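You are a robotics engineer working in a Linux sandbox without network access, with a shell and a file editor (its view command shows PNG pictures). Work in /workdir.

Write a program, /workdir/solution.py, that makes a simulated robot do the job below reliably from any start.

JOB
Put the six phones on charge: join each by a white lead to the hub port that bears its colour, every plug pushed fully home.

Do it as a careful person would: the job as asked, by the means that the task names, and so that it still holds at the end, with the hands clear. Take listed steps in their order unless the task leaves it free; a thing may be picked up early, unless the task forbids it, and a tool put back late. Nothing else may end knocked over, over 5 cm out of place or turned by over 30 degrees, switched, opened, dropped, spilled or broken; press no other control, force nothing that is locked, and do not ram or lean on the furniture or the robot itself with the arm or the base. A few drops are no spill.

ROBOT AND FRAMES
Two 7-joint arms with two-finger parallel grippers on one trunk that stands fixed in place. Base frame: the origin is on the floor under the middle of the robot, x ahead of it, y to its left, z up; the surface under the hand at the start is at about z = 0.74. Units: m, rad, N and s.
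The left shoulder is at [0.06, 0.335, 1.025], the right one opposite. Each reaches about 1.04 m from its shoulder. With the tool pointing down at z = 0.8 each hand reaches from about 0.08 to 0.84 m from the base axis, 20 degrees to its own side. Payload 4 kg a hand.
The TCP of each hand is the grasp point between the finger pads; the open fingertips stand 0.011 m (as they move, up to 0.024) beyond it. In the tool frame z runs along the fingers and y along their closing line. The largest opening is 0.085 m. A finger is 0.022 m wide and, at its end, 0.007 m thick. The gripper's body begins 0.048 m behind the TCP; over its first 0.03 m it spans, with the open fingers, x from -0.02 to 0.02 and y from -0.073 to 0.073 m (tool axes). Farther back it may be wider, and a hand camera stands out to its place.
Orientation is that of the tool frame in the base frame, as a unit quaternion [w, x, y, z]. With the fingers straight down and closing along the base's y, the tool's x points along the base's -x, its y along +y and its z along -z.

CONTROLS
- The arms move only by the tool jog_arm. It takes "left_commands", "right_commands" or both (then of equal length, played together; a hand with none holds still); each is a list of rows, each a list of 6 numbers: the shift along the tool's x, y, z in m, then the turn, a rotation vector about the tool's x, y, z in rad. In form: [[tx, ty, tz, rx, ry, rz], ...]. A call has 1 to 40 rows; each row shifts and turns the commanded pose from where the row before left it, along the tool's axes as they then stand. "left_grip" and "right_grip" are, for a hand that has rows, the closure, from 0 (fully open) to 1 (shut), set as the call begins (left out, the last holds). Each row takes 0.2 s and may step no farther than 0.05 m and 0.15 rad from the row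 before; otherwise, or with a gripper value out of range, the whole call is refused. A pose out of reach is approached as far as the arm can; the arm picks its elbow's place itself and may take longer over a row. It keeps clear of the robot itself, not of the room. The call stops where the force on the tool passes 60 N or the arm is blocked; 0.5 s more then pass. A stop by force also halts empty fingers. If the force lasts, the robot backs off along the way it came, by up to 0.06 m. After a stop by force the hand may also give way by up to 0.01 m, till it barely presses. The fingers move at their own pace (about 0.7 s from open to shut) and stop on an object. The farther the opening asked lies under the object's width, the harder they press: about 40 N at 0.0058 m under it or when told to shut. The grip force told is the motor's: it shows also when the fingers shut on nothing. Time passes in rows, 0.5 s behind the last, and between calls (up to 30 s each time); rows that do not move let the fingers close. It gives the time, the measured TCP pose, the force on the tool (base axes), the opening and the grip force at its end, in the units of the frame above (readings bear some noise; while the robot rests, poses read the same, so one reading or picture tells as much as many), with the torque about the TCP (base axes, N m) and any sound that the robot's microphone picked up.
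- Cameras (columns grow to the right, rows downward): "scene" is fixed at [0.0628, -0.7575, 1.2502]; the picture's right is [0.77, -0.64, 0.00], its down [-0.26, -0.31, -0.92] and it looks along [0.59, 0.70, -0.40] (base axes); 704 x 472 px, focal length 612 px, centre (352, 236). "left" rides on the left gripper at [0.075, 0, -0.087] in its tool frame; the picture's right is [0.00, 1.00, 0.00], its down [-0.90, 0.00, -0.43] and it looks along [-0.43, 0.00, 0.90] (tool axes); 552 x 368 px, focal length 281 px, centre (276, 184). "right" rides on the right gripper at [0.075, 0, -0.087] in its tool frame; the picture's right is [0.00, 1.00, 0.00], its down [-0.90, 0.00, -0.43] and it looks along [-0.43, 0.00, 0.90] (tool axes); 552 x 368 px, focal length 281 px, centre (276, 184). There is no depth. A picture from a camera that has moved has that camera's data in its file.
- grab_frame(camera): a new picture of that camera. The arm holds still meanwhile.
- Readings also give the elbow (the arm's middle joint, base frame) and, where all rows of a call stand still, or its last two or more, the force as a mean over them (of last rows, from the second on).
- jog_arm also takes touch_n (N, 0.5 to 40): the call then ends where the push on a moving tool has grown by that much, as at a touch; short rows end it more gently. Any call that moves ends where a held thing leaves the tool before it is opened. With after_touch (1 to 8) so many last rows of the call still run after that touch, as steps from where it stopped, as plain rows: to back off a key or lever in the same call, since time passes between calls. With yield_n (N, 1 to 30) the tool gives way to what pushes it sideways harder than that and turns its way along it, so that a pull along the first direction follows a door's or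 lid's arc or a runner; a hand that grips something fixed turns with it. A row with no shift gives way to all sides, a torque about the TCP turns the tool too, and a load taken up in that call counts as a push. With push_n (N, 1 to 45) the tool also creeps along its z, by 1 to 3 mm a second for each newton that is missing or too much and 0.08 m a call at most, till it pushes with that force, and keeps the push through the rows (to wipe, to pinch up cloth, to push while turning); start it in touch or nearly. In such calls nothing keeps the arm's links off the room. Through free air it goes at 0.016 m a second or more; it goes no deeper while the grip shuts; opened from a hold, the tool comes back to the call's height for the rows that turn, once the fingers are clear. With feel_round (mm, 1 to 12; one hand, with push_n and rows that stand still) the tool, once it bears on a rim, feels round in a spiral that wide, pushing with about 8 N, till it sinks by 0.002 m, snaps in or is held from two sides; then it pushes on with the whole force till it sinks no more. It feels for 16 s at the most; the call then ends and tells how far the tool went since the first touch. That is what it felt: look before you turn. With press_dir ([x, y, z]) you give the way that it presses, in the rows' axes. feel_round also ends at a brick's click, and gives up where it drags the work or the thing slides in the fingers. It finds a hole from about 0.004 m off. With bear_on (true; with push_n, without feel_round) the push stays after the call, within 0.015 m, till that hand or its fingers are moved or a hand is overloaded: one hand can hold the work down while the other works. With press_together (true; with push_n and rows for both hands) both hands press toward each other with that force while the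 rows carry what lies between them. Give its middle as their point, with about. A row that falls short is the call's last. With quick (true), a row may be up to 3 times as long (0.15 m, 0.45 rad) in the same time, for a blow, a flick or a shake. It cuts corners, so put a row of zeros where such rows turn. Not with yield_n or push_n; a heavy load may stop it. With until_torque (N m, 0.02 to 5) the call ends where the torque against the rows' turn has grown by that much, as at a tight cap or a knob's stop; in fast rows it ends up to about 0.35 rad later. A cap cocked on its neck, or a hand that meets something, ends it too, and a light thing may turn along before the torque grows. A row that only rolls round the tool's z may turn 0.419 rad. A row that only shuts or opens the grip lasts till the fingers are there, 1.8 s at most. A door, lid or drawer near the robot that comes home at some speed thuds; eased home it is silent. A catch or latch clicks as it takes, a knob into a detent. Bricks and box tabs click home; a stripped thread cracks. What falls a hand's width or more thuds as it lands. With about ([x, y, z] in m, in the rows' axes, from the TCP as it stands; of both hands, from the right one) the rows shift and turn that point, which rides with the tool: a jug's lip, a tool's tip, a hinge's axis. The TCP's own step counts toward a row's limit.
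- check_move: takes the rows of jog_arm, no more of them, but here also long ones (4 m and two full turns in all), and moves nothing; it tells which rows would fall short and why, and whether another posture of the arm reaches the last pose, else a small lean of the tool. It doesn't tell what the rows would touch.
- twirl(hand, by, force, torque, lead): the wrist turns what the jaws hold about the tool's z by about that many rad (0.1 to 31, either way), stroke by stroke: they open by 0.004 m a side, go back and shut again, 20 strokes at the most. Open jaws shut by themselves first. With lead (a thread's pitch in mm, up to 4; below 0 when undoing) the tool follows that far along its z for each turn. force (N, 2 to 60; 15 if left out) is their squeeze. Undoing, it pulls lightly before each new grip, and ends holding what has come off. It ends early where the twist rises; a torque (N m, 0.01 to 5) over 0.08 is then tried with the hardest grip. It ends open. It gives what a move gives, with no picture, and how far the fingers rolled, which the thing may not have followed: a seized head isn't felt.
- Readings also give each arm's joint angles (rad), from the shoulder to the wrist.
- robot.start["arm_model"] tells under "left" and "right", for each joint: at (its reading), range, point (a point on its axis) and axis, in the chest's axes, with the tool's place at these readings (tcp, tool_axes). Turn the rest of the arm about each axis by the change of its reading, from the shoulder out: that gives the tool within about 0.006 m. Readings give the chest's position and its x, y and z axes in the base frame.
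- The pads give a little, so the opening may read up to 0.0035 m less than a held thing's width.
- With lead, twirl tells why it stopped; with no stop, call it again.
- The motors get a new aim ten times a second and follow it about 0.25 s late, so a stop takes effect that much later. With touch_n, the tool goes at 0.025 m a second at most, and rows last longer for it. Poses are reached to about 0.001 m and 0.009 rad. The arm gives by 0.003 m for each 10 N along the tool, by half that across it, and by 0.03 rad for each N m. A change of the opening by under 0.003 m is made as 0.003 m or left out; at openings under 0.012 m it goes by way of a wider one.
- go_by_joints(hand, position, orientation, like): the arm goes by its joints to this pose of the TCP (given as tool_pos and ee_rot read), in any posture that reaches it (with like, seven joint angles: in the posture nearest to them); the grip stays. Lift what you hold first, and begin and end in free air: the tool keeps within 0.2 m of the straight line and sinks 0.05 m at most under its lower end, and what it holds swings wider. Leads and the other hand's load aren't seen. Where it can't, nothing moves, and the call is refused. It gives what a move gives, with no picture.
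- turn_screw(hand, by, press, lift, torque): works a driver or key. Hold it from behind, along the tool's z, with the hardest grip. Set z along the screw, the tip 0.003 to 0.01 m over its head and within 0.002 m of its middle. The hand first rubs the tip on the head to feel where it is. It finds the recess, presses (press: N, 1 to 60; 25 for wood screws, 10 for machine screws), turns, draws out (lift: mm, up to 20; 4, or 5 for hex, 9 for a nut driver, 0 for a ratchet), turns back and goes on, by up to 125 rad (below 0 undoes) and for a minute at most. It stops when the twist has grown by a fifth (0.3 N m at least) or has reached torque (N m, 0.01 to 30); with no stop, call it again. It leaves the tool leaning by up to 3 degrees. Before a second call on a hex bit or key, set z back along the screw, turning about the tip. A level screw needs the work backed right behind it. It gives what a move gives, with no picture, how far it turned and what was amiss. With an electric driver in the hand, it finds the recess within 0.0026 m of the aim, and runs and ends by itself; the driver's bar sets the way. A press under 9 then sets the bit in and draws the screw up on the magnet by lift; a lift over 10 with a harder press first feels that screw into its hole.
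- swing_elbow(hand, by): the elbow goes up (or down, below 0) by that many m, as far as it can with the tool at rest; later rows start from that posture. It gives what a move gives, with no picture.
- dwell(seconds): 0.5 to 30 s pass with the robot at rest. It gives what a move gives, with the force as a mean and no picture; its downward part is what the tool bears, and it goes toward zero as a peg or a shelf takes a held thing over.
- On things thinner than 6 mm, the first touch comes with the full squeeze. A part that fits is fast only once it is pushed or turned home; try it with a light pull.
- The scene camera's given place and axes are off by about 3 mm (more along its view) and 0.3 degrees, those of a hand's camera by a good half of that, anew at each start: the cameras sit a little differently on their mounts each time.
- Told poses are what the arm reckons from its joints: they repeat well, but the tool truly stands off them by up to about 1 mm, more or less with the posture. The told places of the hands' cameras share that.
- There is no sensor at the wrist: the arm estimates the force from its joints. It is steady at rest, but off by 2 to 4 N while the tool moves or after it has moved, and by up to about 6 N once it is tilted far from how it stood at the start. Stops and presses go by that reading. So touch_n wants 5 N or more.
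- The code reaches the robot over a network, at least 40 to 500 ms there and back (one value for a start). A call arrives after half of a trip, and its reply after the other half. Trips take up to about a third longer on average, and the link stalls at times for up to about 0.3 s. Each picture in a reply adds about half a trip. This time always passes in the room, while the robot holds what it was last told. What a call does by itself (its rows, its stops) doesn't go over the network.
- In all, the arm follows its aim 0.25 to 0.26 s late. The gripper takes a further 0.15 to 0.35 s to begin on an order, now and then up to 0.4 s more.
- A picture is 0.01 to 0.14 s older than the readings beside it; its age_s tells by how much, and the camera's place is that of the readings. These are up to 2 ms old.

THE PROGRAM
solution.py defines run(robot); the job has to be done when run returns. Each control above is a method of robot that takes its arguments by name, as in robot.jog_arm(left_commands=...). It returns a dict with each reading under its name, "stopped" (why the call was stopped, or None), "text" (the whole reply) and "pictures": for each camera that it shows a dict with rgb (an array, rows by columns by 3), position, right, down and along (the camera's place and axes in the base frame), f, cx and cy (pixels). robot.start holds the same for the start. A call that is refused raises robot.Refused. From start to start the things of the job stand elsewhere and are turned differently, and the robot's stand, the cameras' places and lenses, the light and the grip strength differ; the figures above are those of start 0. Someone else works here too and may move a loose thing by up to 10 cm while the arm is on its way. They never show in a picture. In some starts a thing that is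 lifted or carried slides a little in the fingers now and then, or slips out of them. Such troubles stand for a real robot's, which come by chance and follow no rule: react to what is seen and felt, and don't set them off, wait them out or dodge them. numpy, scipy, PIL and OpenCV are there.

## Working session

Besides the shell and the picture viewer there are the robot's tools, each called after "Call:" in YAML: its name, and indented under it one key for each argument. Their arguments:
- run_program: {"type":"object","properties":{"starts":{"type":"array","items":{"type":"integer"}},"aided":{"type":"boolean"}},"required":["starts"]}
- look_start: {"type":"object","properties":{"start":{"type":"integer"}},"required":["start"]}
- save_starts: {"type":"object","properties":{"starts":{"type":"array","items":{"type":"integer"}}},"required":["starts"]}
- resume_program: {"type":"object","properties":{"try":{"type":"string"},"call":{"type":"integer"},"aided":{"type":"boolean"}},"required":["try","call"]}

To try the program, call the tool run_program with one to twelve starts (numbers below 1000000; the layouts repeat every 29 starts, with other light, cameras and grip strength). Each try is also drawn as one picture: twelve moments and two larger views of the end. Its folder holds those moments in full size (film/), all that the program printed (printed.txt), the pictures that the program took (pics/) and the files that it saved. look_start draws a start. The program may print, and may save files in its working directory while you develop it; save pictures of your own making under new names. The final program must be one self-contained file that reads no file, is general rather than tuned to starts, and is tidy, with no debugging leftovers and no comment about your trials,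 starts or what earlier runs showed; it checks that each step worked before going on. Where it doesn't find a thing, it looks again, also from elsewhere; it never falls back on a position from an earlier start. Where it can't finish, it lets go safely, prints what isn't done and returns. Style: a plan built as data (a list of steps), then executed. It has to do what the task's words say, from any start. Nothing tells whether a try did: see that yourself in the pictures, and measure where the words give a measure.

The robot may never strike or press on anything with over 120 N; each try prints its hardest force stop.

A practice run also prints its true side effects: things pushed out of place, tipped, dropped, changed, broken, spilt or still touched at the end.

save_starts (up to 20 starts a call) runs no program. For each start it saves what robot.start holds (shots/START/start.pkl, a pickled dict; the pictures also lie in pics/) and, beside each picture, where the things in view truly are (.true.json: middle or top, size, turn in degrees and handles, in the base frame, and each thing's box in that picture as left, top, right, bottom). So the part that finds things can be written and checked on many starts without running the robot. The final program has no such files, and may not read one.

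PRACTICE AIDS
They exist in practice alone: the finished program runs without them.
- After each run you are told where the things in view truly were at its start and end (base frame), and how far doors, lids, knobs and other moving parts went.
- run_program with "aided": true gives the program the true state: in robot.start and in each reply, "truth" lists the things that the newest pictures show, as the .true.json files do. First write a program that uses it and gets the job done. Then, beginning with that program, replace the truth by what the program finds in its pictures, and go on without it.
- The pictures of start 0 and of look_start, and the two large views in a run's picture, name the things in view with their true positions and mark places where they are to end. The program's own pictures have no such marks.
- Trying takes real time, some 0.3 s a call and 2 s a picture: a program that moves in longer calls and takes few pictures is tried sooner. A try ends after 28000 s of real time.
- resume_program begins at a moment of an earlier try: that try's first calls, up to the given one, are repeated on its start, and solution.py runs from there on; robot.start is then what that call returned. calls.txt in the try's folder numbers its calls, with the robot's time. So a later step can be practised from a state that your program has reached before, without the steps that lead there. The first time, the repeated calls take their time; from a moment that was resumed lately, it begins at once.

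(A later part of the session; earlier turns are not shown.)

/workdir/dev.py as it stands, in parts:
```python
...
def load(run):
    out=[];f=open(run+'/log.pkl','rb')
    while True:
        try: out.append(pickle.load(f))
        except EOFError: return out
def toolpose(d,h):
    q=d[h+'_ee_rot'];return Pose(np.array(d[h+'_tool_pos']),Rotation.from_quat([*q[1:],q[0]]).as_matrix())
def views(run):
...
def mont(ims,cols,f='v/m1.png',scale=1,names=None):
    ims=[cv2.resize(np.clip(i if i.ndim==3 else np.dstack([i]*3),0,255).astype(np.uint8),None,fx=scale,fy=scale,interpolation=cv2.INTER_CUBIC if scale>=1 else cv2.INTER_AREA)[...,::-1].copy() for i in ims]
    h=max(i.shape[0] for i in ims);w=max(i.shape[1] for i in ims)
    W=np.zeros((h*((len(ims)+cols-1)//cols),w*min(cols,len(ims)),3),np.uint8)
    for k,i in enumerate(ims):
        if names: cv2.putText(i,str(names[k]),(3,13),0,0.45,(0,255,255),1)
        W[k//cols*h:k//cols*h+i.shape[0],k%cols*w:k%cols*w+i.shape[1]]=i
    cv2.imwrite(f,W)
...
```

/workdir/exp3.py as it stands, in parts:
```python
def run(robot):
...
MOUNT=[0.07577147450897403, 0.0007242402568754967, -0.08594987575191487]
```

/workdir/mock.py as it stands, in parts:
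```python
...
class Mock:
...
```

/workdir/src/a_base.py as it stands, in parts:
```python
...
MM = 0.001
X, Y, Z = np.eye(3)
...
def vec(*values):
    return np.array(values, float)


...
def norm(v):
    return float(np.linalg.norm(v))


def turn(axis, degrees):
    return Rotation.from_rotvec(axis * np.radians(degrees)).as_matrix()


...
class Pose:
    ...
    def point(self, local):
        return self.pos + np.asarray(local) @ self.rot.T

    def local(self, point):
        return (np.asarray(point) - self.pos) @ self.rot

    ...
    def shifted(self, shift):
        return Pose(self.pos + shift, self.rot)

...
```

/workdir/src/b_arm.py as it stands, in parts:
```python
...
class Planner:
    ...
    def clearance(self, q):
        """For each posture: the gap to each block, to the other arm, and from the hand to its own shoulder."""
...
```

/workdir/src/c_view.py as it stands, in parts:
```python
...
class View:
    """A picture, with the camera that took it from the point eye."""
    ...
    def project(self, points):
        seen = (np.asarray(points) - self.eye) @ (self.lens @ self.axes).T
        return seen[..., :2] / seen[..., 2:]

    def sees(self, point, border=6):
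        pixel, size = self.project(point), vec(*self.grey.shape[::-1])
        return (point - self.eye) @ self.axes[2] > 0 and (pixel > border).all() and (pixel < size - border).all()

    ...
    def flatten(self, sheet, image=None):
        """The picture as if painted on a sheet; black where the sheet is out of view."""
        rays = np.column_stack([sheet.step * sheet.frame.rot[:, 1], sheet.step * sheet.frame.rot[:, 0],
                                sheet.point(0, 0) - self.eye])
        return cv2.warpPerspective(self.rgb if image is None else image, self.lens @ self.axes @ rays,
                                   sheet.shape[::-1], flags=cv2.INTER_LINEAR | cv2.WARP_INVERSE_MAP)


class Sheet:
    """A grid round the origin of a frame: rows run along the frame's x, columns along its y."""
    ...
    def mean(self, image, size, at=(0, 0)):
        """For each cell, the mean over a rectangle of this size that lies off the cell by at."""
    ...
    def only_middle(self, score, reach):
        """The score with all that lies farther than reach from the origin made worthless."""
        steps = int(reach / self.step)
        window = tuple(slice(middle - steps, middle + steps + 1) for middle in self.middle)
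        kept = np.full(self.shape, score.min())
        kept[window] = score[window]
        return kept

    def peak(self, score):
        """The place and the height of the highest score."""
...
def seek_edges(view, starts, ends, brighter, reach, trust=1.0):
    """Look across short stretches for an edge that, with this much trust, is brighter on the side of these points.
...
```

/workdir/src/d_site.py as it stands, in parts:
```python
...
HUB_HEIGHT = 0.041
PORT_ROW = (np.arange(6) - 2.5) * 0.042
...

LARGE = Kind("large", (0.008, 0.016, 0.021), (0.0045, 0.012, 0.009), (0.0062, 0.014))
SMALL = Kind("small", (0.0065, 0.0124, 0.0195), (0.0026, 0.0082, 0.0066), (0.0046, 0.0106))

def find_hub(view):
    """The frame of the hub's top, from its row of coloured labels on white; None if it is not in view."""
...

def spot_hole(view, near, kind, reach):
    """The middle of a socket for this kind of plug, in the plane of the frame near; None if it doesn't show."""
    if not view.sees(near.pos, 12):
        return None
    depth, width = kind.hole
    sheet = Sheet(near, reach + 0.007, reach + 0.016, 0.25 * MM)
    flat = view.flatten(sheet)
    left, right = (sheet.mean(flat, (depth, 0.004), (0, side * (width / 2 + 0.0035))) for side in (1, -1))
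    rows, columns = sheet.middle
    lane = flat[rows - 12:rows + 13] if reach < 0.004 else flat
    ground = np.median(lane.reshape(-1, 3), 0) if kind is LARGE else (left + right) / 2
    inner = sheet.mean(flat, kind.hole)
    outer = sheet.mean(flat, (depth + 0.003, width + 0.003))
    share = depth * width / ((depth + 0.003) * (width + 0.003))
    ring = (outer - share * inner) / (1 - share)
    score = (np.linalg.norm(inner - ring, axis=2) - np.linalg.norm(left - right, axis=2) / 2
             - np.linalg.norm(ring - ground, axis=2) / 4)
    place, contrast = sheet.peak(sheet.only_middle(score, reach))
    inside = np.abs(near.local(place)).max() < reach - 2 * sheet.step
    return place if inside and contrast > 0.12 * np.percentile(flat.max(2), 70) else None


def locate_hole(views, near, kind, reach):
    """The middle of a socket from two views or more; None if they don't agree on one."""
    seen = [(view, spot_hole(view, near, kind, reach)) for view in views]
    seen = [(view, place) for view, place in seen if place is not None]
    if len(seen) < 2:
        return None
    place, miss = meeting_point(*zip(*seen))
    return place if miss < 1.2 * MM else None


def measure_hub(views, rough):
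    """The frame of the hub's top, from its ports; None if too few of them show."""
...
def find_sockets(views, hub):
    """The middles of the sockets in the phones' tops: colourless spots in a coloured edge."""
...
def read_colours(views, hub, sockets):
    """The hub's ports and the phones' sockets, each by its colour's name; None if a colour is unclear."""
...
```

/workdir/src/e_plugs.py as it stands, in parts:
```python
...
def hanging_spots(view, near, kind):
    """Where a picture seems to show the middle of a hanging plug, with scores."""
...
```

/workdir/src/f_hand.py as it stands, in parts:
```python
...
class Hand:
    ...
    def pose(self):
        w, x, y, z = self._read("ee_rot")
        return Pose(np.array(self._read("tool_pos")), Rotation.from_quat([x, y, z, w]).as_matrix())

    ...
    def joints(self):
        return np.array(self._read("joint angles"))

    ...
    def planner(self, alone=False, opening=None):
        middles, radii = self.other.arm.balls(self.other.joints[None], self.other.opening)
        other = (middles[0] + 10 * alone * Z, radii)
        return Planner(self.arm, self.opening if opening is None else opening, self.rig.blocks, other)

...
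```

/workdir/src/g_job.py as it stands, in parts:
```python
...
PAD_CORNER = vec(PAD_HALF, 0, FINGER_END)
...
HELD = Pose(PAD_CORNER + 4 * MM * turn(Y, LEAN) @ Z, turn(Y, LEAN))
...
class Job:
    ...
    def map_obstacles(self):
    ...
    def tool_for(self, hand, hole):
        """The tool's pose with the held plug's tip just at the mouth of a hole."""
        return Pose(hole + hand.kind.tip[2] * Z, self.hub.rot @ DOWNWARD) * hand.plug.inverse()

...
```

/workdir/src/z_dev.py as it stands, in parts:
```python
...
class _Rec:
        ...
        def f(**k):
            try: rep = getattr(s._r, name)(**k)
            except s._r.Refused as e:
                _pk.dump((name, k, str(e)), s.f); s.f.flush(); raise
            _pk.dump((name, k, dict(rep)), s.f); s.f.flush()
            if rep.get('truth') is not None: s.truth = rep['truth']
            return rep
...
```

View /workdir/v/m1.png

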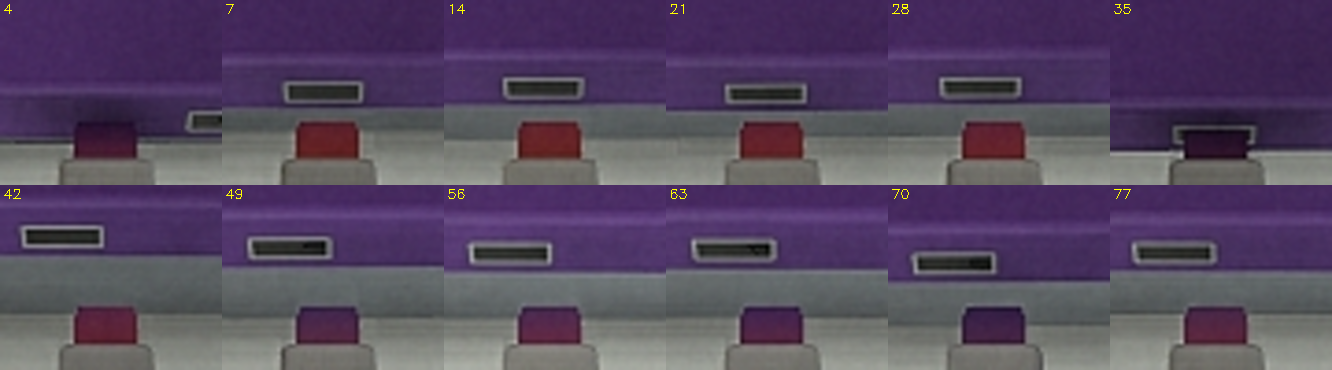

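```bash
cd /workdir && cat > t15.py <<'EOF'
from dev import *
exec([l for l in open('exp3.py') if l.startswith('MOUNT')][0])
L=load('runs/018_start0');st=dict(L[0][2])
rot=HELD.rot@turn(Y,-1.4);P=Pose(PAD_CORNER-rot@vec(5.4,0,-6.5)*MM,rot)
ims=[]
for i,(n,k,r) in enumerate(L[:36]):
    st.update(r)
    if n!='grab_frame': continue
    T=toolpose(st,'right');v=View(r['pictures']['right'],T.point(MOUNT));pl=T*P
    # tip and body side edges
    out=[]
    for y,z0,z1,x in ((.0041,.002,.006,.0013),(.0062,-.005,-.001,.003)):
        ys=[]
        for s in (1,-1):
            a,b=pl.point([[x,s*y,z0]]),pl.point([[x,s*y,z1]])
            px,nn,stp=seek_edges(v,a,b,pl.point([[x,0,z0]]),2,0)
            ys.append(((px-v.project((a+b)/2))[0,0])*.47)
        out.append(np.round(ys,2))
    sh=Sheet(Pose(vec(.662,.0395,.918),np.eye(3)),.008,.009,.1*MM);f=v.flatten(sh)
    print(i,'tip/body edge offsets mm',out,'tip',(pl.point([0,0,.0066])*1e3).round(1), 'spot',spot_hole(v,sh.frame,SMALL,.006))
    g=f.mean(2);prof=g[70:90].mean(0);print('   y ridge',[(round(39.5+(k-90)*.1,1)) for k in (np.argmax(prof[:90]),90+np.argmax(prof[90:]))])
    ims.append(f)
mont(ims,6,scale=1.2)
print(np.array(MOUNT)*1e3)
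EOF
python3 t15.py
```

```text
4 tip/body edge offsets mm [array([ 0.  , -0.01]), array([0.04, 0.31])] tip [662.8  22.6 918. ] spot None
   y ridge [np.float64(33.8), np.float64(43.7)]
7 tip/body edge offsets mm [array([-0.06, -0.06]), array([-0.02,  0.24])] tip [661.8  39.3 923.1] spot [0.6619 0.0395 0.918 ]
   y ridge [np.float64(33.7), np.float64(43.7)]
14 tip/body edge offsets mm [array([-0.12, -0.13]), array([-0.09,  0.14])] tip [661.8  39.7 924.2] spot [0.6623 0.0397 0.918 ]
   y ridge [np.float64(33.5), np.float64(44.0)]
21 tip/body edge offsets mm [array([-0.12, -0.13]), array([-0.09,  0.18])] tip [662.6  39.6 922.6] spot [0.6632 0.0398 0.918 ]
   y ridge [np.float64(33.5), np.float64(43.9)]
28 tip/body edge offsets mm [array([0.04, 0.02]), array([0.06, 0.33])] tip [663.2  40.3 923.6] spot [0.6632 0.0396 0.918 ]
   y ridge [np.float64(33.4), np.float64(43.9)]
35 tip/body edge offsets mm [array([ 0.34, -0.07]), array([0.04, 0.32])] tip [663.5  39.6 924.4] spot None
   y ridge [np.float64(31.5), np.float64(40.5)]
[ 75.7715   0.7242 -85.9499]
```

```bash
cd /workdir && python3 - <<'EOF'
import sys;sys.path.insert(0,'/workdir')
from dev import *
V=views('/workdir/runs/016_start0');ims=[];nm=[]
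for v in V:
    if v[0] in (221,223,228,239): c,k=vec(.5222,.0547,.781),1
    elif v[0] in (313,315,320,332): c,k=vec(.6,.0388,.896),1
    elif v[0] in (88,90,95,107): c,k=vec(.662,.0388,.918),1
    else: continue
    ims.append(v[2].flatten(Sheet(Pose(c,np.eye(3)),.01,.012,.11*MM)));nm.append(v[0])
mont(ims,6,names=nm)
EOF
```

```text
(no output)
```

View /workdir/v/m1.png

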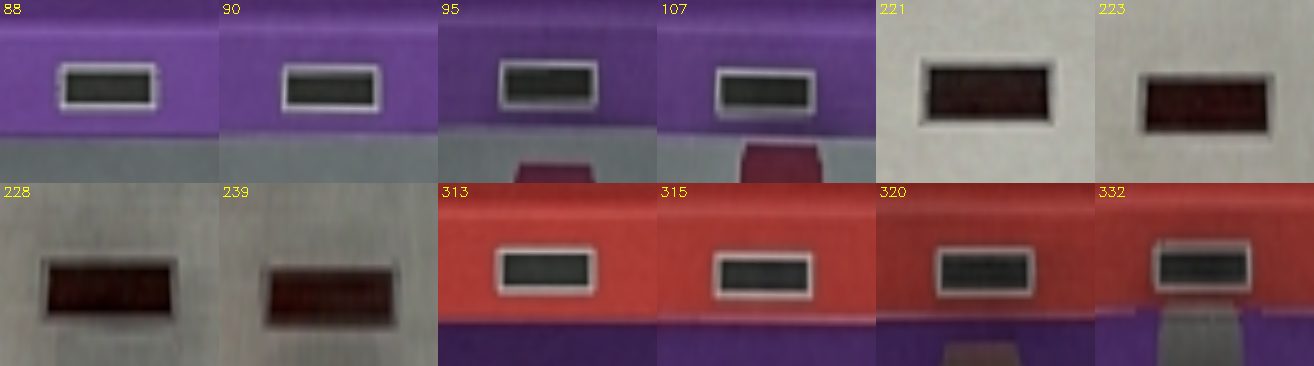

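```bash
cd /workdir && python3 - <<'EOF'
s=open('src/d_site.py').read()
i=s.index('def spot_hole');j=s.index('def locate_hole')
open('old_spot.py','w').write(s[i:j].replace('def spot_hole','def old_spot').replace('kind.hole','OLD[kind.name]')+"OLD={'large':(0.0062, 0.014),'small':(0.0046, 0.0106)}\n")
s=s[:i]+'''def spot_hole(view, near, kind, reach):
    """The middle of a socket for this kind of plug, in the plane of the frame near; None if it doesn't show.

    A socket is darker than its rim on all four sides."""
    if not view.sees(near.pos, 12):
        return None
    depth, width = kind.hole
    band = 0.7 * MM
    sheet = Sheet(near, reach + 0.006, reach + 0.01, 0.15 * MM)
    flat = view.flatten(sheet, np.log(view.rgb.mean(2) + 20))
    rises = []
    for size, at in (((band, width - 2 * MM), X[:2]), ((depth - MM, band), Y[:2])):
        for side in (1, -1):
            rim, inside = (sheet.mean(flat, size, tuple(side * at * (vec(depth, width) + way * band) / 2))
                           for way in (1, -1))
            rises.append(np.maximum(rim - inside, 0))
    place, contrast = sheet.peak(sheet.only_middle(np.prod(rises, 0) ** 0.25, reach))
    spot_hole.c=contrast
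    inside = np.abs(near.local(place)).max() < reach - 2 * sheet.step
    return place if inside and contrast > 0.06 else None


'''+s[j:]
s=s.replace("(0.0062, 0.014))","(0.006, 0.0135))").replace("(0.0046, 0.0106))","(0.0035, 0.0094))")
open('src/d_site.py','w').write(s)
EOF
cat > t16.py <<'EOF'
from dev import *
import dev
V=views('/workdir/runs/016_start0')
for v in V:
    if v[0] in (221,223,228,239): c,k=vec(.5222,.0547,.781),LARGE
    elif v[0] in (313,315,320,332,344,356): c,k=vec(.6,.0388,.896),SMALL
    elif v[0] in (88,90,95,107,120,132,144,156): c,k=vec(.662,.0388,.918),SMALL
    else: continue
    p=spot_hole(v[2],Pose(c,np.eye(3)),k,.008);a=spot_hole.c;spot_hole(v[2],Pose(c+[0,-.02,0],np.eye(3)),k,.008)
    print(v[0],None if p is None else ((p-c)*1e3).round(2),round(a,2),'false',round(spot_hole.c,2))
for r in sorted(glob.glob('runs/009_*')+glob.glob('runs/016_*')):
    V=[v[2] for v in views(r) if v[1]=='left'][1:4]
    t=time.time();rough=find_hub(V[0]);hub=measure_hub(V[1:],rough);S=find_sockets(V[1:],hub) if hub else []
    C=len(S)==6 and read_colours(V[1:],hub,S)
    print(r,hub and (hub.pos*1e3).round(1),len(S),C and [(hub.local(C[1][c])*1e3).round(0).tolist() for c in ('red','purple','yellow','blue')],round(time.time()-t,1))
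EOF
python3 t16.py
```

```text
88 [-0.42 -0.15  0.  ] 0.75 false 0.02
90 [-0.25  0.24  0.  ] 0.73 false 0.02
95 [-0.82  0.1   0.  ] 0.62 false 0.03
107 [ 0.01 -0.17  0.  ] 0.7 false 0.03
120 [-0.44 -0.1   0.  ] 0.66 false 0.02
132 [-0.99 -0.04  0.  ] 0.56 false 0.03
144 [-0.83 -0.11  0.  ] 0.7 false 0.02
156 [-0.82 -0.03  0.  ] 0.7 false 0.03
221 [0.25 0.31 0.  ] 0.89 false 0.02
223 [1.67 0.23 0.  ] 0.85 false 0.03
228 [1.62 0.01 0.  ] 0.75 false 0.03
239 [2.54 0.3  0.  ] 0.54 false 0.01
313 [-0.49 -0.18  0.  ] 0.77 false 0.13
315 [ 0.11 -0.28  0.  ] 0.76 false 0.02
320 [-0.27 -0.08  0.  ] 0.63 false 0.03
332 [-0.7  -0.18  0.  ] 0.59 false 0.05
344 [-0.13  0.23  0.  ] 0.62 false 0.04
356 [-0.44  0.13  0.  ] 0.45 false 0.04
runs/009_start0 [522.3 -49.  781.6] 6 [[78.0, 88.0, 114.0], [140.0, 87.0, 137.0], [78.0, -1.0, 114.0], [78.0, -89.0, 114.0]] 0.7
runs/009_start1 [422.9 -49.5 782.2] 6 [[78.0, 88.0, 114.0], [140.0, 88.0, 136.0], [78.0, 0.0, 114.0], [78.0, -88.0, 114.0]] 0.7
runs/009_start10 None 0 False 0.2
runs/009_start12 [ 373.4 -149.7  782.2] 6 [[78.0, 88.0, 114.0], [139.0, 88.0, 137.0], [78.0, -0.0, 115.0], [78.0, -88.0, 114.0]] 0.7
runs/009_start2 None 0 False 0.2
runs/009_start3 None 0 False 0.2
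runs/009_start4 None 0 False 0.2
runs/009_start5 [372.5   0.8 780.2] 6 [[78.0, 88.0, 115.0], [141.0, 88.0, 136.0], [78.0, -0.0, 115.0], [78.0, -88.0, 115.0]] 0.7
runs/009_start6 [372.  -49.7 782.3] 6 [[78.0, 88.0, 114.0], [140.0, 88.0, 136.0], [78.0, -0.0, 115.0], [78.0, -88.0, 115.0]] 0.7
runs/009_start7 None 0 False 0.2
runs/009_start8 None 0 False 0.2
runs/009_start9 None 0 False 0.2
runs/016_start0 [522.6 -48.9 779.1] 6 [[78.0, 88.0, 116.0], [141.0, 88.0, 138.0], [78.0, -0.0, 116.0], [78.0, -89.0, 116.0]] 0.7
runs/016_start1 [422.8 -49.5 782.4] 6 [[78.0, 89.0, 114.0], [140.0, 89.0, 136.0], [78.0, 0.0, 114.0], [78.0, -88.0, 114.0]] 0.7
runs/016_start2 [472.2  -0.1 781.4] 6 [[78.0, 88.0, 114.0], [141.0, 88.0, 136.0], [78.0, -0.0, 115.0], [78.0, -88.0, 115.0]] 0.7
```

```bash
cd /workdir && cat > t17.py <<'EOF'
from dev import *
ims=[]
for r,(x,y) in (('009_start10',(.472,0)),('009_start2',(.472,0)),('009_start3',(.422,.05)),('009_start4',(.372,-.05)),('009_start7',(.522,-.15)),('009_start0',(.522,-.05))):
    V=[v[2] for v in views('runs/'+r) if v[1]=='left'][1:4]
    rough=find_hub(V[0]);out=[]
    for v in V[1:]:
        ims.append(v.flatten(Sheet(rough,.012,.13,.4*MM)))
        for yy in PORT_ROW: spot_hole(v,rough.shifted(yy*Y),LARGE,.012);out.append(round(spot_hole.c,2))
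    print(r,rough.pos,out)
mont(ims,2)
EOF
python3 t17.py
```

```text
009_start10 [ 0.4231 -0.0506  0.781 ] []
009_start2 [ 0.4729 -0.0011  0.781 ] []
009_start3 [0.4222 0.0483 0.781 ] []
009_start4 [ 0.3733 -0.0505  0.781 ] []
009_start7 [ 0.5215 -0.1509  0.781 ] []
009_start0 [ 0.5225 -0.0496  0.781 ] [0.56, 0.58, 0.5, 0.52, 0.57, 0.58, 0.61, 0.63, 0.59, 0.54, 0.57, 0.54]
```

```bash
cd /workdir && for r in 10 2 3 4 7 8 9; do tail -1 runs/009_start$r/printed.txt | cut -c1-100; done; python3 - <<'EOF'
import sys;sys.path.insert(0,'/workdir')
from dev import *
for r in sorted(glob.glob('/workdir/runs/008_*')+glob.glob('/workdir/runs/01[01]_*')):
    try: V=[v[2] for v in views(r) if v[1]=='left']
    except Exception as e: print(r,e);continue
    V=V[1:4]
    if len(V)<3: print(r,len(V));continue
    rough=find_hub(V[0]);hub=rough and measure_hub(V[1:],rough);S=find_sockets(V[1:],hub) if hub else []
    print(r,hub and (hub.pos*1e3).round(1),len(S))
EOF
```

```text
AttributeError: 'NoneType' object has no attribute 'pos'
AttributeError: 'NoneType' object has no attribute 'pos'
AttributeError: 'NoneType' object has no attribute 'pos'
AttributeError: 'NoneType' object has no attribute 'pos'
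AttributeError: 'NoneType' object has no attribute 'pos'
AttributeError: 'NoneType' object has no attribute 'pos'
AttributeError: 'NoneType' object has no attribute 'pos'
/workdir/runs/008_start1 [Errno 2] No such file or directory: '/workdir/runs/008_start1/log.pkl'
/workdir/runs/008_start2 [Errno 2] No such file or directory: '/workdir/runs/008_start2/log.pkl'
/workdir/runs/008_start3 [Errno 2] No such file or directory: '/workdir/runs/008_start3/log.pkl'
/workdir/runs/008_start4 [Errno 2] No such file or directory: '/workdir/runs/008_start4/log.pkl'
/workdir/runs/010_start1 [422.6 -49.5 781.6] 6
/workdir/runs/010_start17 [473.8  -0.1 780.8] 6
/workdir/runs/011_start0 [522.8 -49.6 781. ] 6
/workdir/runs/011_start1 [422.7 -48.9 780.8] 6
```

```bash
cd /workdir && rm -f old_spot.py && cat > t18.py <<'EOF'
from mock import *
import traceback
def from_log(run,upto=None,verbose=True):
    L=load('runs/'+run);st=dict(L[0][2])
    for n,k,r in L[:upto]:
        if not isinstance(r,str): st.update(r)
    s=int(run.split('start')[1])%29
    r=Mock(s,verbose);r.start={k:v for k,v in st.items() if k!='pictures'};r.st=dict(r.start);j=Job(r)
    V=[v[2] for v in views('runs/'+run) if v[1]=='left'][1:4];rough=find_hub(V[0]);hub=measure_hub(V[1:],rough)
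    j.ports,j.sockets=read_colours(V[1:],hub,find_sockets(V[1:],hub));j.hub,j.table=hub,hub.shifted(-HUB_HEIGHT*Z);j.map_obstacles()
    return j
if __name__=='__main__':
    j=from_log('016_start2');L,R=j.rig.hands
    for h in (L,R): h.plug=HELD;print(h.pose.pos,h.joints,h.planner().clearance(h.joints[None]).round(3))
    socket=j.sockets['purple'];mouth=j.tool_for(R,socket);print(mouth.pos,norm(L.pose.pos-R.pose.pos))
    V=views('runs/016_start0');G=[v for v in V if v[0] in (275,278)]
    for v in G: print([(round(s,2),v[2].project(p).round()) for s,p in hanging_spots(v[2],vec(.423,.041,.8),SMALL)],v[2].project(vec(.417,.045,.811)))
EOF
python3 t18.py; sed -n 30,64p runs/016_start2/calls.txt | tr '\n' ' '
```

```text
[ 0.3825 -0.1987  0.8095] [ 0.702  0.843 -0.281  1.522 -0.213  0.534 -1.915] [[0.228 0.067 0.101 0.155 0.092 0.16  0.104 0.198 0.146 0.044 0.462 0.193 0.433]]
[ 0.3824 -0.4184  1.009 ] [-0.658  0.351  0.045  1.742 -0.468  1.484 -0.721] [[0.282 0.34  0.345 0.423 0.324 0.482 0.401 0.5   0.351 0.245 0.473 0.193 0.224]]
[0.6079 0.0879 0.9544] 0.2967631210241595
[(0.39, array([323., 227.])), (0.2, array([225., 225.])), (0.08, array([191., 252.])), (0.07, array([358., 251.])), (0.06, array([335., 227.])), (0.06, array([208., 242.]))] [284.301  170.1419]
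[(0.34, array([225., 227.])), (0.31, array([324., 227.])), (0.11, array([191., 251.])), (0.07, array([357., 251.])), (0.06, array([324., 243.])), (0.04, array([346., 212.]))] [281.6782 172.33  ]
30 72.1 s dwell 31 72.2 s grab_frame 32 75.3 s go_by_joints 33 77.0 s dwell 34 77.1 s grab_frame 35 82.6 s go_by_joints 36 82.7 s grab_frame 37 84.3 s jog_arm 38 84.4 s grab_frame 39 86.0 s jog_arm 40 86.2 s grab_frame 41 96.4 s go_by_joints 42 99.0 s go_by_joints 43 102.7 s go_by_joints 44 105.6 s go_by_joints 45 107.1 s go_by_joints 46 108.7 s go_by_joints 47 109.9 s jog_arm 48 110.9 s jog_arm 49 112.1 s jog_arm 50 117.5 s go_by_joints 51 122.1 s dwell 52 122.3 s grab_frame 53 125.5 s go_by_joints 54 127.1 s dwell 55 127.2 s grab_frame 56 132.4 s go_by_joints 57 132.5 s grab_frame 58 134.2 s jog_arm 59 134.3 s grab_frame 60 136.0 s jog_arm 61 136.1 s grab_frame 62 140.3 s go_by_joints 
```

```bash
cd /workdir && ls && wc -l src/*.py && cat src/a_base.py src/b_arm.py
```

```text
build.py
dev.py
exp1.py
exp2.py
exp3.py
exp_old.py
geo.py
kin.py
lib0.py
mock.py
mont.py
pics
runs
shots
solution.py
src
start0
stats.py
t1.py
t10.py
t11.py
t12.py
t13.py
t14.py
t15.py
t16.py
t17.py
t18.py
t2.py
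t3.py
t4.py
t5.py
t6.py
t7.py
t8.py
t9.py
up.py
v
  105 src/a_base.py
  231 src/b_arm.py
  147 src/c_view.py
  137 src/d_site.py
  245 src/e_plugs.py
  178 src/f_hand.py
  324 src/g_job.py
   28 src/z_dev.py
 1395 total
"""Join six phones to the hub ports of their colours with six white leads.

For each phone a lead is lifted off the table by one plug, so that the other plug hangs straight
down. The second hand takes that plug, the first hand lets go and takes its own plug again as it
hangs. Both plugs then point down in the same known grip, and are pushed home one after the other.
"""
import functools
import itertools
from dataclasses import dataclass

import cv2
import numpy as np
from scipy.optimize import least_squares, linear_sum_assignment
from scipy.spatial.transform import Rotation

MM = 0.001
X, Y, Z = np.eye(3)


class Setback(Exception):
    """A step did not work out."""


class NoWay(Setback):
    """The arm has no safe way to a pose."""


class Slipped(Setback):
    """A plug has left the fingers."""


# ---------------------------------------------------------------- geometry

def vec(*values):
    return np.array(values, float)


def unit(v):
    return v / np.linalg.norm(v, axis=-1, keepdims=True)


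def norm(v):
    return float(np.linalg.norm(v))


def turn(axis, degrees):
    return Rotation.from_rotvec(axis * np.radians(degrees)).as_matrix()


def wrap(angle, period=360.0):
    return (angle + period / 2) % period - period / 2


def bearing(v):
    return float(np.degrees(np.arctan2(v[1], v[0])))


def along(heading):
    return turn(Z, heading) @ X


def underhand(heading, lean):
    """Tool axes with the fingers leaning from straight down toward a heading, camera beneath."""
    return turn(Z, heading) @ turn(Y, -lean) @ np.diag([-1.0, 1.0, -1.0])


def overhand(heading, lean):
    """The same with the camera on top."""
    return underhand(heading, lean) @ turn(Z, 180)


@dataclass
class Pose:
    pos: np.ndarray
    rot: np.ndarray

    def point(self, local):
        return self.pos + np.asarray(local) @ self.rot.T

    def local(self, point):
        return (np.asarray(point) - self.pos) @ self.rot

    def __mul__(self, inner):
        return Pose(self.point(inner.pos), self.rot @ inner.rot)

    def inverse(self):
        return Pose(-self.pos @ self.rot, self.rot.T)

    def shifted(self, shift):
        return Pose(self.pos + shift, self.rot)

    def backed(self, distance):
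        return self.shifted(-distance * self.rot[:, 2])

    def turned(self, rot, about):
        return Pose(about + rot @ (self.pos - about), rot @ self.rot)

    def turn_to(self, other):
        return Rotation.from_matrix(self.rot.T @ other.rot).as_rotvec()

    def toward(self, other, share):
        part = Rotation.from_rotvec(share * self.turn_to(other)).as_matrix()
        return Pose(self.pos + share * (other.pos - self.pos), self.rot @ part)


# ---------------------------------------------------------------- arms

WRIST = 0.3095          # from the middle of the wrist to the TCP
FULL_OPENING = 0.085
CAMERA = vec(0.075, 0, -0.087)
FINGER_END = 0.024      # how far the nearly shut fingers stand beyond the TCP
PAD_HALF = 0.011


def zyz_angles(rot):
    """Both sets of z-y-z angles of a stack of rotations."""
    a = np.arctan2(rot[:, 1, 2], rot[:, 0, 2])
    b = np.arccos(np.clip(rot[:, 2, 2], -1, 1))
    c = np.arctan2(rot[:, 2, 1], -rot[:, 2, 0])
    return np.stack([a, b, c], 1), np.stack([a + np.pi, -b, c + np.pi], 1)


class Arm:
    """Kinematics and rough shape of one arm; all methods work on stacks of postures."""

    SWIVELS = np.radians(np.arange(-72, 73, 12))
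    # Balls that cover the wrist and the gripper: x, y, z in the tool frame, and radius.
    HAND = np.array([
        [0, 0, -0.265, 0.046], [0, 0, -0.215, 0.046], [0, 0, -0.17, 0.046], [0, 0, -0.125, 0.042],
        [0.055, 0.025, -0.165, 0.025], [0.055, -0.025, -0.165, 0.025], [0.08, 0, -0.1, 0.022],
        [-0.048, 0, -0.11, 0.02], [0, 0.025, -0.085, 0.036], [0, -0.025, -0.085, 0.036],
        [0, 0.046, -0.052, 0.021], [0, -0.046, -0.052, 0.021]])

    def __init__(self, model, chest):
        self.low, self.high = np.array(model["range"]).T
        self.points = np.array(model["point"]) + chest
        self.axes = unit(np.array(model["axis"]))
        self.tcp = np.array(model["tcp"]) + chest
        self.tool = Rotation.from_matrix(np.array(model["tool_axes"]).T).as_matrix()
        upright = self.chain(-np.array([model["at"]]))
        self.tcp, self.tool, self.points, self.axes = (part[0] for part in upright)
        self.shoulder = self.points[1]
        self.upper = self.points[3, 2] - self.points[1, 2]
        self.fore = self.points[5, 2] - self.points[3, 2]

    def chain(self, q):
        """TCP, tool axes, joint points and joint axes."""
        rot, shift = np.tile(np.eye(3), (len(q), 1, 1)), np.zeros((len(q), 3))
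        points, axes = [], []
        for point, axis, angle in zip(self.points, self.axes, q.T):
            points.append(rot @ point + shift)
            axes.append(rot @ axis)
            k = np.cross(np.eye(3), axis)
            angle = angle[:, None, None]
            rot = rot @ (np.eye(3) + np.sin(angle) * k + (1 - np.cos(angle)) * (k @ k))
            shift = points[-1] - rot @ point
        return rot @ self.tcp + shift, rot @ self.tool, np.stack(points, 1), np.stack(axes, 1)

    def _miss(self, q, pose):
        tcp, tool, points, axes = self.chain(q)
        twist = Rotation.from_matrix(pose.rot @ tool.transpose(0, 2, 1)).as_rotvec()
        jacobian = np.concatenate([np.cross(axes, tcp[:, None] - points), 0.3 * axes], 2)
        return np.hstack([pose.pos - tcp, 0.3 * twist]), jacobian.transpose(0, 2, 1)

    def postures(self, pose):
        """Postures that reach a pose, and how awkward each one is."""
        reach = pose.backed(WRIST).pos - self.shoulder
        span, out = norm(reach), unit(reach)
        if not 0.24 < span < self.upper + self.fore - 0.004:
            return np.zeros((0, 7)), np.zeros(0)
        mid = (self.upper ** 2 - self.fore ** 2 + span ** 2) / (2 * span)
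        up = unit(Z - out * out[2])
        circle = np.outer(np.cos(self.SWIVELS), up) + np.outer(np.sin(self.SWIVELS), np.cross(up, out))
        elbow = mid * out + np.sqrt(self.upper ** 2 - mid ** 2) * circle
        upper, fore = unit(elbow), unit(reach - elbow)
        hinge = unit(np.cross(upper, fore))
        at_shoulder = np.stack([np.cross(hinge, upper), hinge, upper], 2)
        at_elbow = np.stack([np.cross(hinge, fore), hinge, fore], 2)
        at_wrist = at_elbow.transpose(0, 2, 1) @ pose.rot @ self.tool.T
        bend = np.arccos((upper * fore).sum(1))[:, None]
        q = np.vstack([np.hstack([a, bend, b])
                       for a in zyz_angles(at_shoulder) for b in zyz_angles(at_wrist)])
        q = wrap(q * np.sign(self.axes.sum(1)), 2 * np.pi)
        for _ in range(5):
            miss, jac = self._miss(q, pose)
            pull = np.linalg.solve(jac @ jac.transpose(0, 2, 1) + 1e-4 * np.eye(6), miss[..., None])
            q = q + np.clip((jac.transpose(0, 2, 1) @ pull)[..., 0], -0.2, 0.2)
        miss, jac = self._miss(q, pose)
        room = np.minimum(q - self.low, self.high - q)
        agility = np.linalg.svd(jac, compute_uv=False)[:, -1]
        cost = (12 * (np.maximum(0, 0.45 - room) ** 2).sum(1) + 1.2 * np.tile(self.SWIVELS, 4) ** 2
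                + 20 * np.maximum(0, 0.08 - agility) + 0.05 * (q[:, [2, 4]] ** 2).sum(1) + 0.3 * (q[:, 5] < 0))
        good = (np.linalg.norm(miss, axis=1) < 0.5 * MM) & (room.min(1) > 0.04)
        return q[good], cost[good]

    def balls(self, q, opening):
        """Middles and radii of balls that cover the arm."""
        tcp, tool, points, _ = self.chain(q)
        side = opening / 2
        end = FINGER_END - 0.013 * (opening / FULL_OPENING) ** 3
        fingers = [[x, sign * (side + out), end + z, radius] for sign in (1, -1) for x, out, z, radius in (
            (0, 0.014, -0.048, 0.016), (0, 0.007, -0.025, 0.012),
            (0.006, 0.003, -0.005, 0.005), (-0.006, 0.003, -0.005, 0.005))]
        hand = np.vstack([self.HAND, fingers])
        links = [points[:, a] + share * (points[:, b] - points[:, a])
                 for a, b in ((1, 3), (3, 5)) for share in (0.25, 0.5, 0.75, 1)]
        middles = np.concatenate([np.stack(links, 1), tcp[:, None] + hand[:, :3] @ tool.transpose(0, 2, 1)], 1)
        return middles, np.concatenate([np.full(len(links), 0.052), hand[:, 3]])


@dataclass
class Block:
    """A box to keep clear of: its corners in a frame, and the gap wanted."""
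    frame: Pose
    low: tuple
    high: tuple
    gap: float

    def distance(self, points):
        local = self.frame.local(points)
        outside = np.maximum(self.low - local, local - self.high)
        return np.linalg.norm(np.maximum(outside, 0), axis=-1) + np.minimum(outside.max(-1), 0)


BASE = Pose(np.zeros(3), np.eye(3))
TRUNK = Block(BASE, (-0.09, -0.04, 0), (-0.02, 0.04, 1.8), 0.04)
ARM_GAP = 0.03


class Planner:
    """Finds chains of postures between which an arm can go by its joints without touching anything."""

    # Ways that are tried: the number of legs, how far the hand rises midway, and how far the fingers are raised.
    BENDS = ((1, 0, 0), (2, 0, 0), (3, 0, 0), (2, 0.08, 0), (3, 0, 25), (4, 0, 45), (4, 0.06, 0), (6, 0, 0),
             (6, 0, 25), (6, 0, 50), (6, -0.08, 30), (4, 0.16, 0))

    def __init__(self, arm, opening, blocks, other_balls):
        self.arm, self.opening, self.blocks, self.other = arm, opening, blocks, other_balls
        self.gaps = np.array([block.gap for block in blocks] + [ARM_GAP, ARM_GAP])

    def clearance(self, q):
        """For each posture: the gap to each block, to the other arm, and from the hand to its own shoulder."""
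        middles, radii = self.arm.balls(q, self.opening)
        gaps = [(block.distance(middles) - radii).min(1) for block in self.blocks]
        column = self.arm.shoulder - np.outer([0, 0.08, 0.16, 0.24], Z)
        for first, (others, sizes) in ((0, self.other), (7, (column, np.full(4, 0.055)))):
            apart = np.linalg.norm(middles[:, first:, None] - others, axis=-1)
            gaps.append((apart - radii[first:, None] - sizes).min((1, 2)))
        return np.stack(gaps, 1)

    def postures(self, pose):
        q, cost = self.arm.postures(pose)
        if not len(q):
            return q, cost
        gaps = self.clearance(q)
        cost = cost + 25 * np.maximum(0, self.gaps - gaps).sum(1)
        free = gaps.min(1) > -2 * MM
        return q[free], cost[free]

    def effort(self, *poses):
        """How awkward it is to reach all these poses; infinite where one is out of reach."""
        return sum(self.postures(pose)[1].min(initial=np.inf) for pose in poses)

    def _passes(self, q0, q1, stray, sway, tether):
        q = np.linspace(q0, q1, int(np.abs(q1 - q0).max() / 0.06) + 3)
        tcp, tool = self.arm.chain(q)[:2]
        line = tcp[-1] - tcp[0]
        share = np.clip((tcp - tcp[0]) @ line / (line @ line + 1e-9), 0, 1)
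        if np.linalg.norm(tcp - tcp[0] - np.outer(share, line), axis=1).max() > stray:
            return False
        if tcp[:, 2].min() < min(tcp[0, 2], tcp[-1, 2]) - 0.04:
            return False
        turned = [np.arccos(np.clip(((tool * end).sum((1, 2)) - 1) / 2, -1, 1)) for end in (tool[0], tool[-1])]
        if (turned[0] + turned[1] - turned[0][-1]).max() > sway:
            return False
        if tether is not None:
            stretch = np.linalg.norm(tcp - tether[0], axis=1)
            if stretch.max() > max(tether[1], stretch[0] + 0.01):
                return False
        gaps = self.clearance(q)
        return bool((gaps >= np.minimum(self.gaps, np.minimum(gaps[0], gaps[-1])) - 4 * MM).all())

    def _through(self, q0, layers, passes):
        """The cheapest chain of postures, one from each layer, whose legs all pass; None if none is found."""
        layers, edges, tested = [(q0[None], 0)] + layers, [], {}
        for (a, _), (b, cost) in zip(layers, layers[1:]):
            change = np.abs(a[:, None] - b)
            edges.append(0.6 * change.max(2) + 0.1 * change.sum(2) + cost * (1 if b is layers[-1][0] else 0.3))
        for _ in range(25 * len(edges)):
            picks, total = cheapest_chain(edges)
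            if np.isinf(total):
                break
            for k, edge in enumerate(zip(picks, picks[1:])):
                if (k, edge) not in tested:
                    tested[k, edge] = passes(layers[k][0][edge[0]], layers[k + 1][0][edge[1]])
                if not tested[k, edge]:
                    edges[k][edge] = np.inf
                    break
            else:
                return [q[pick] for (q, _), pick in zip(layers[1:], picks[1:])]
        return None

    def route(self, q0, start, goal, stray, sway, tether, then):
        """Poses and postures to go through, the goal last; from there the pose then is to be easy to reach."""
        ends, cost = self.postures(goal)
        later, more = self.arm.postures(then or goal)
        if then and len(later):
            cost = 0.5 * cost + (1.5 * np.abs(ends[:, None] - later).max(2, initial=0) + more).min(1)
        for slack, (legs, rise, lean) in itertools.product((1, 5) if len(ends) else (), self.BENDS):
            poses = []
            for share in np.arange(1, legs) / legs:
                pose, bulge = start.toward(goal, share), np.sin(np.pi * share)
                lifted = turn(unit(np.cross(pose.rot[:, 2], Z) + 1e-9), lean * bulge)
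                poses.append(Pose(pose.pos + rise * bulge * Z, lifted @ pose.rot))
            easy = cost < cost.min() + slack
            layers = [self.postures(pose) for pose in poses] + [(ends[easy], cost[easy])]
            if all(len(q) for q, _ in layers):
                chain = self._through(q0, layers, lambda a, b: self._passes(a, b, stray, sway, tether))
                if chain:
                    return list(zip(poses + [goal], chain))
        raise NoWay(f"no safe way to {np.round(goal.pos, 3)}")


def cheapest_chain(edges):
    """The cheapest way through layers that are joined by these tables of costs."""
    total, parents = np.zeros(1), []
    for table in edges:
        through = total[:, None] + table
        parents.append(through.argmin(0))
        total = through.min(0)
    picks = [int(total.argmin())]
    for parent in reversed(parents):
        picks.append(int(parent[picks[-1]]))
    return picks[::-1], float(total.min())
```

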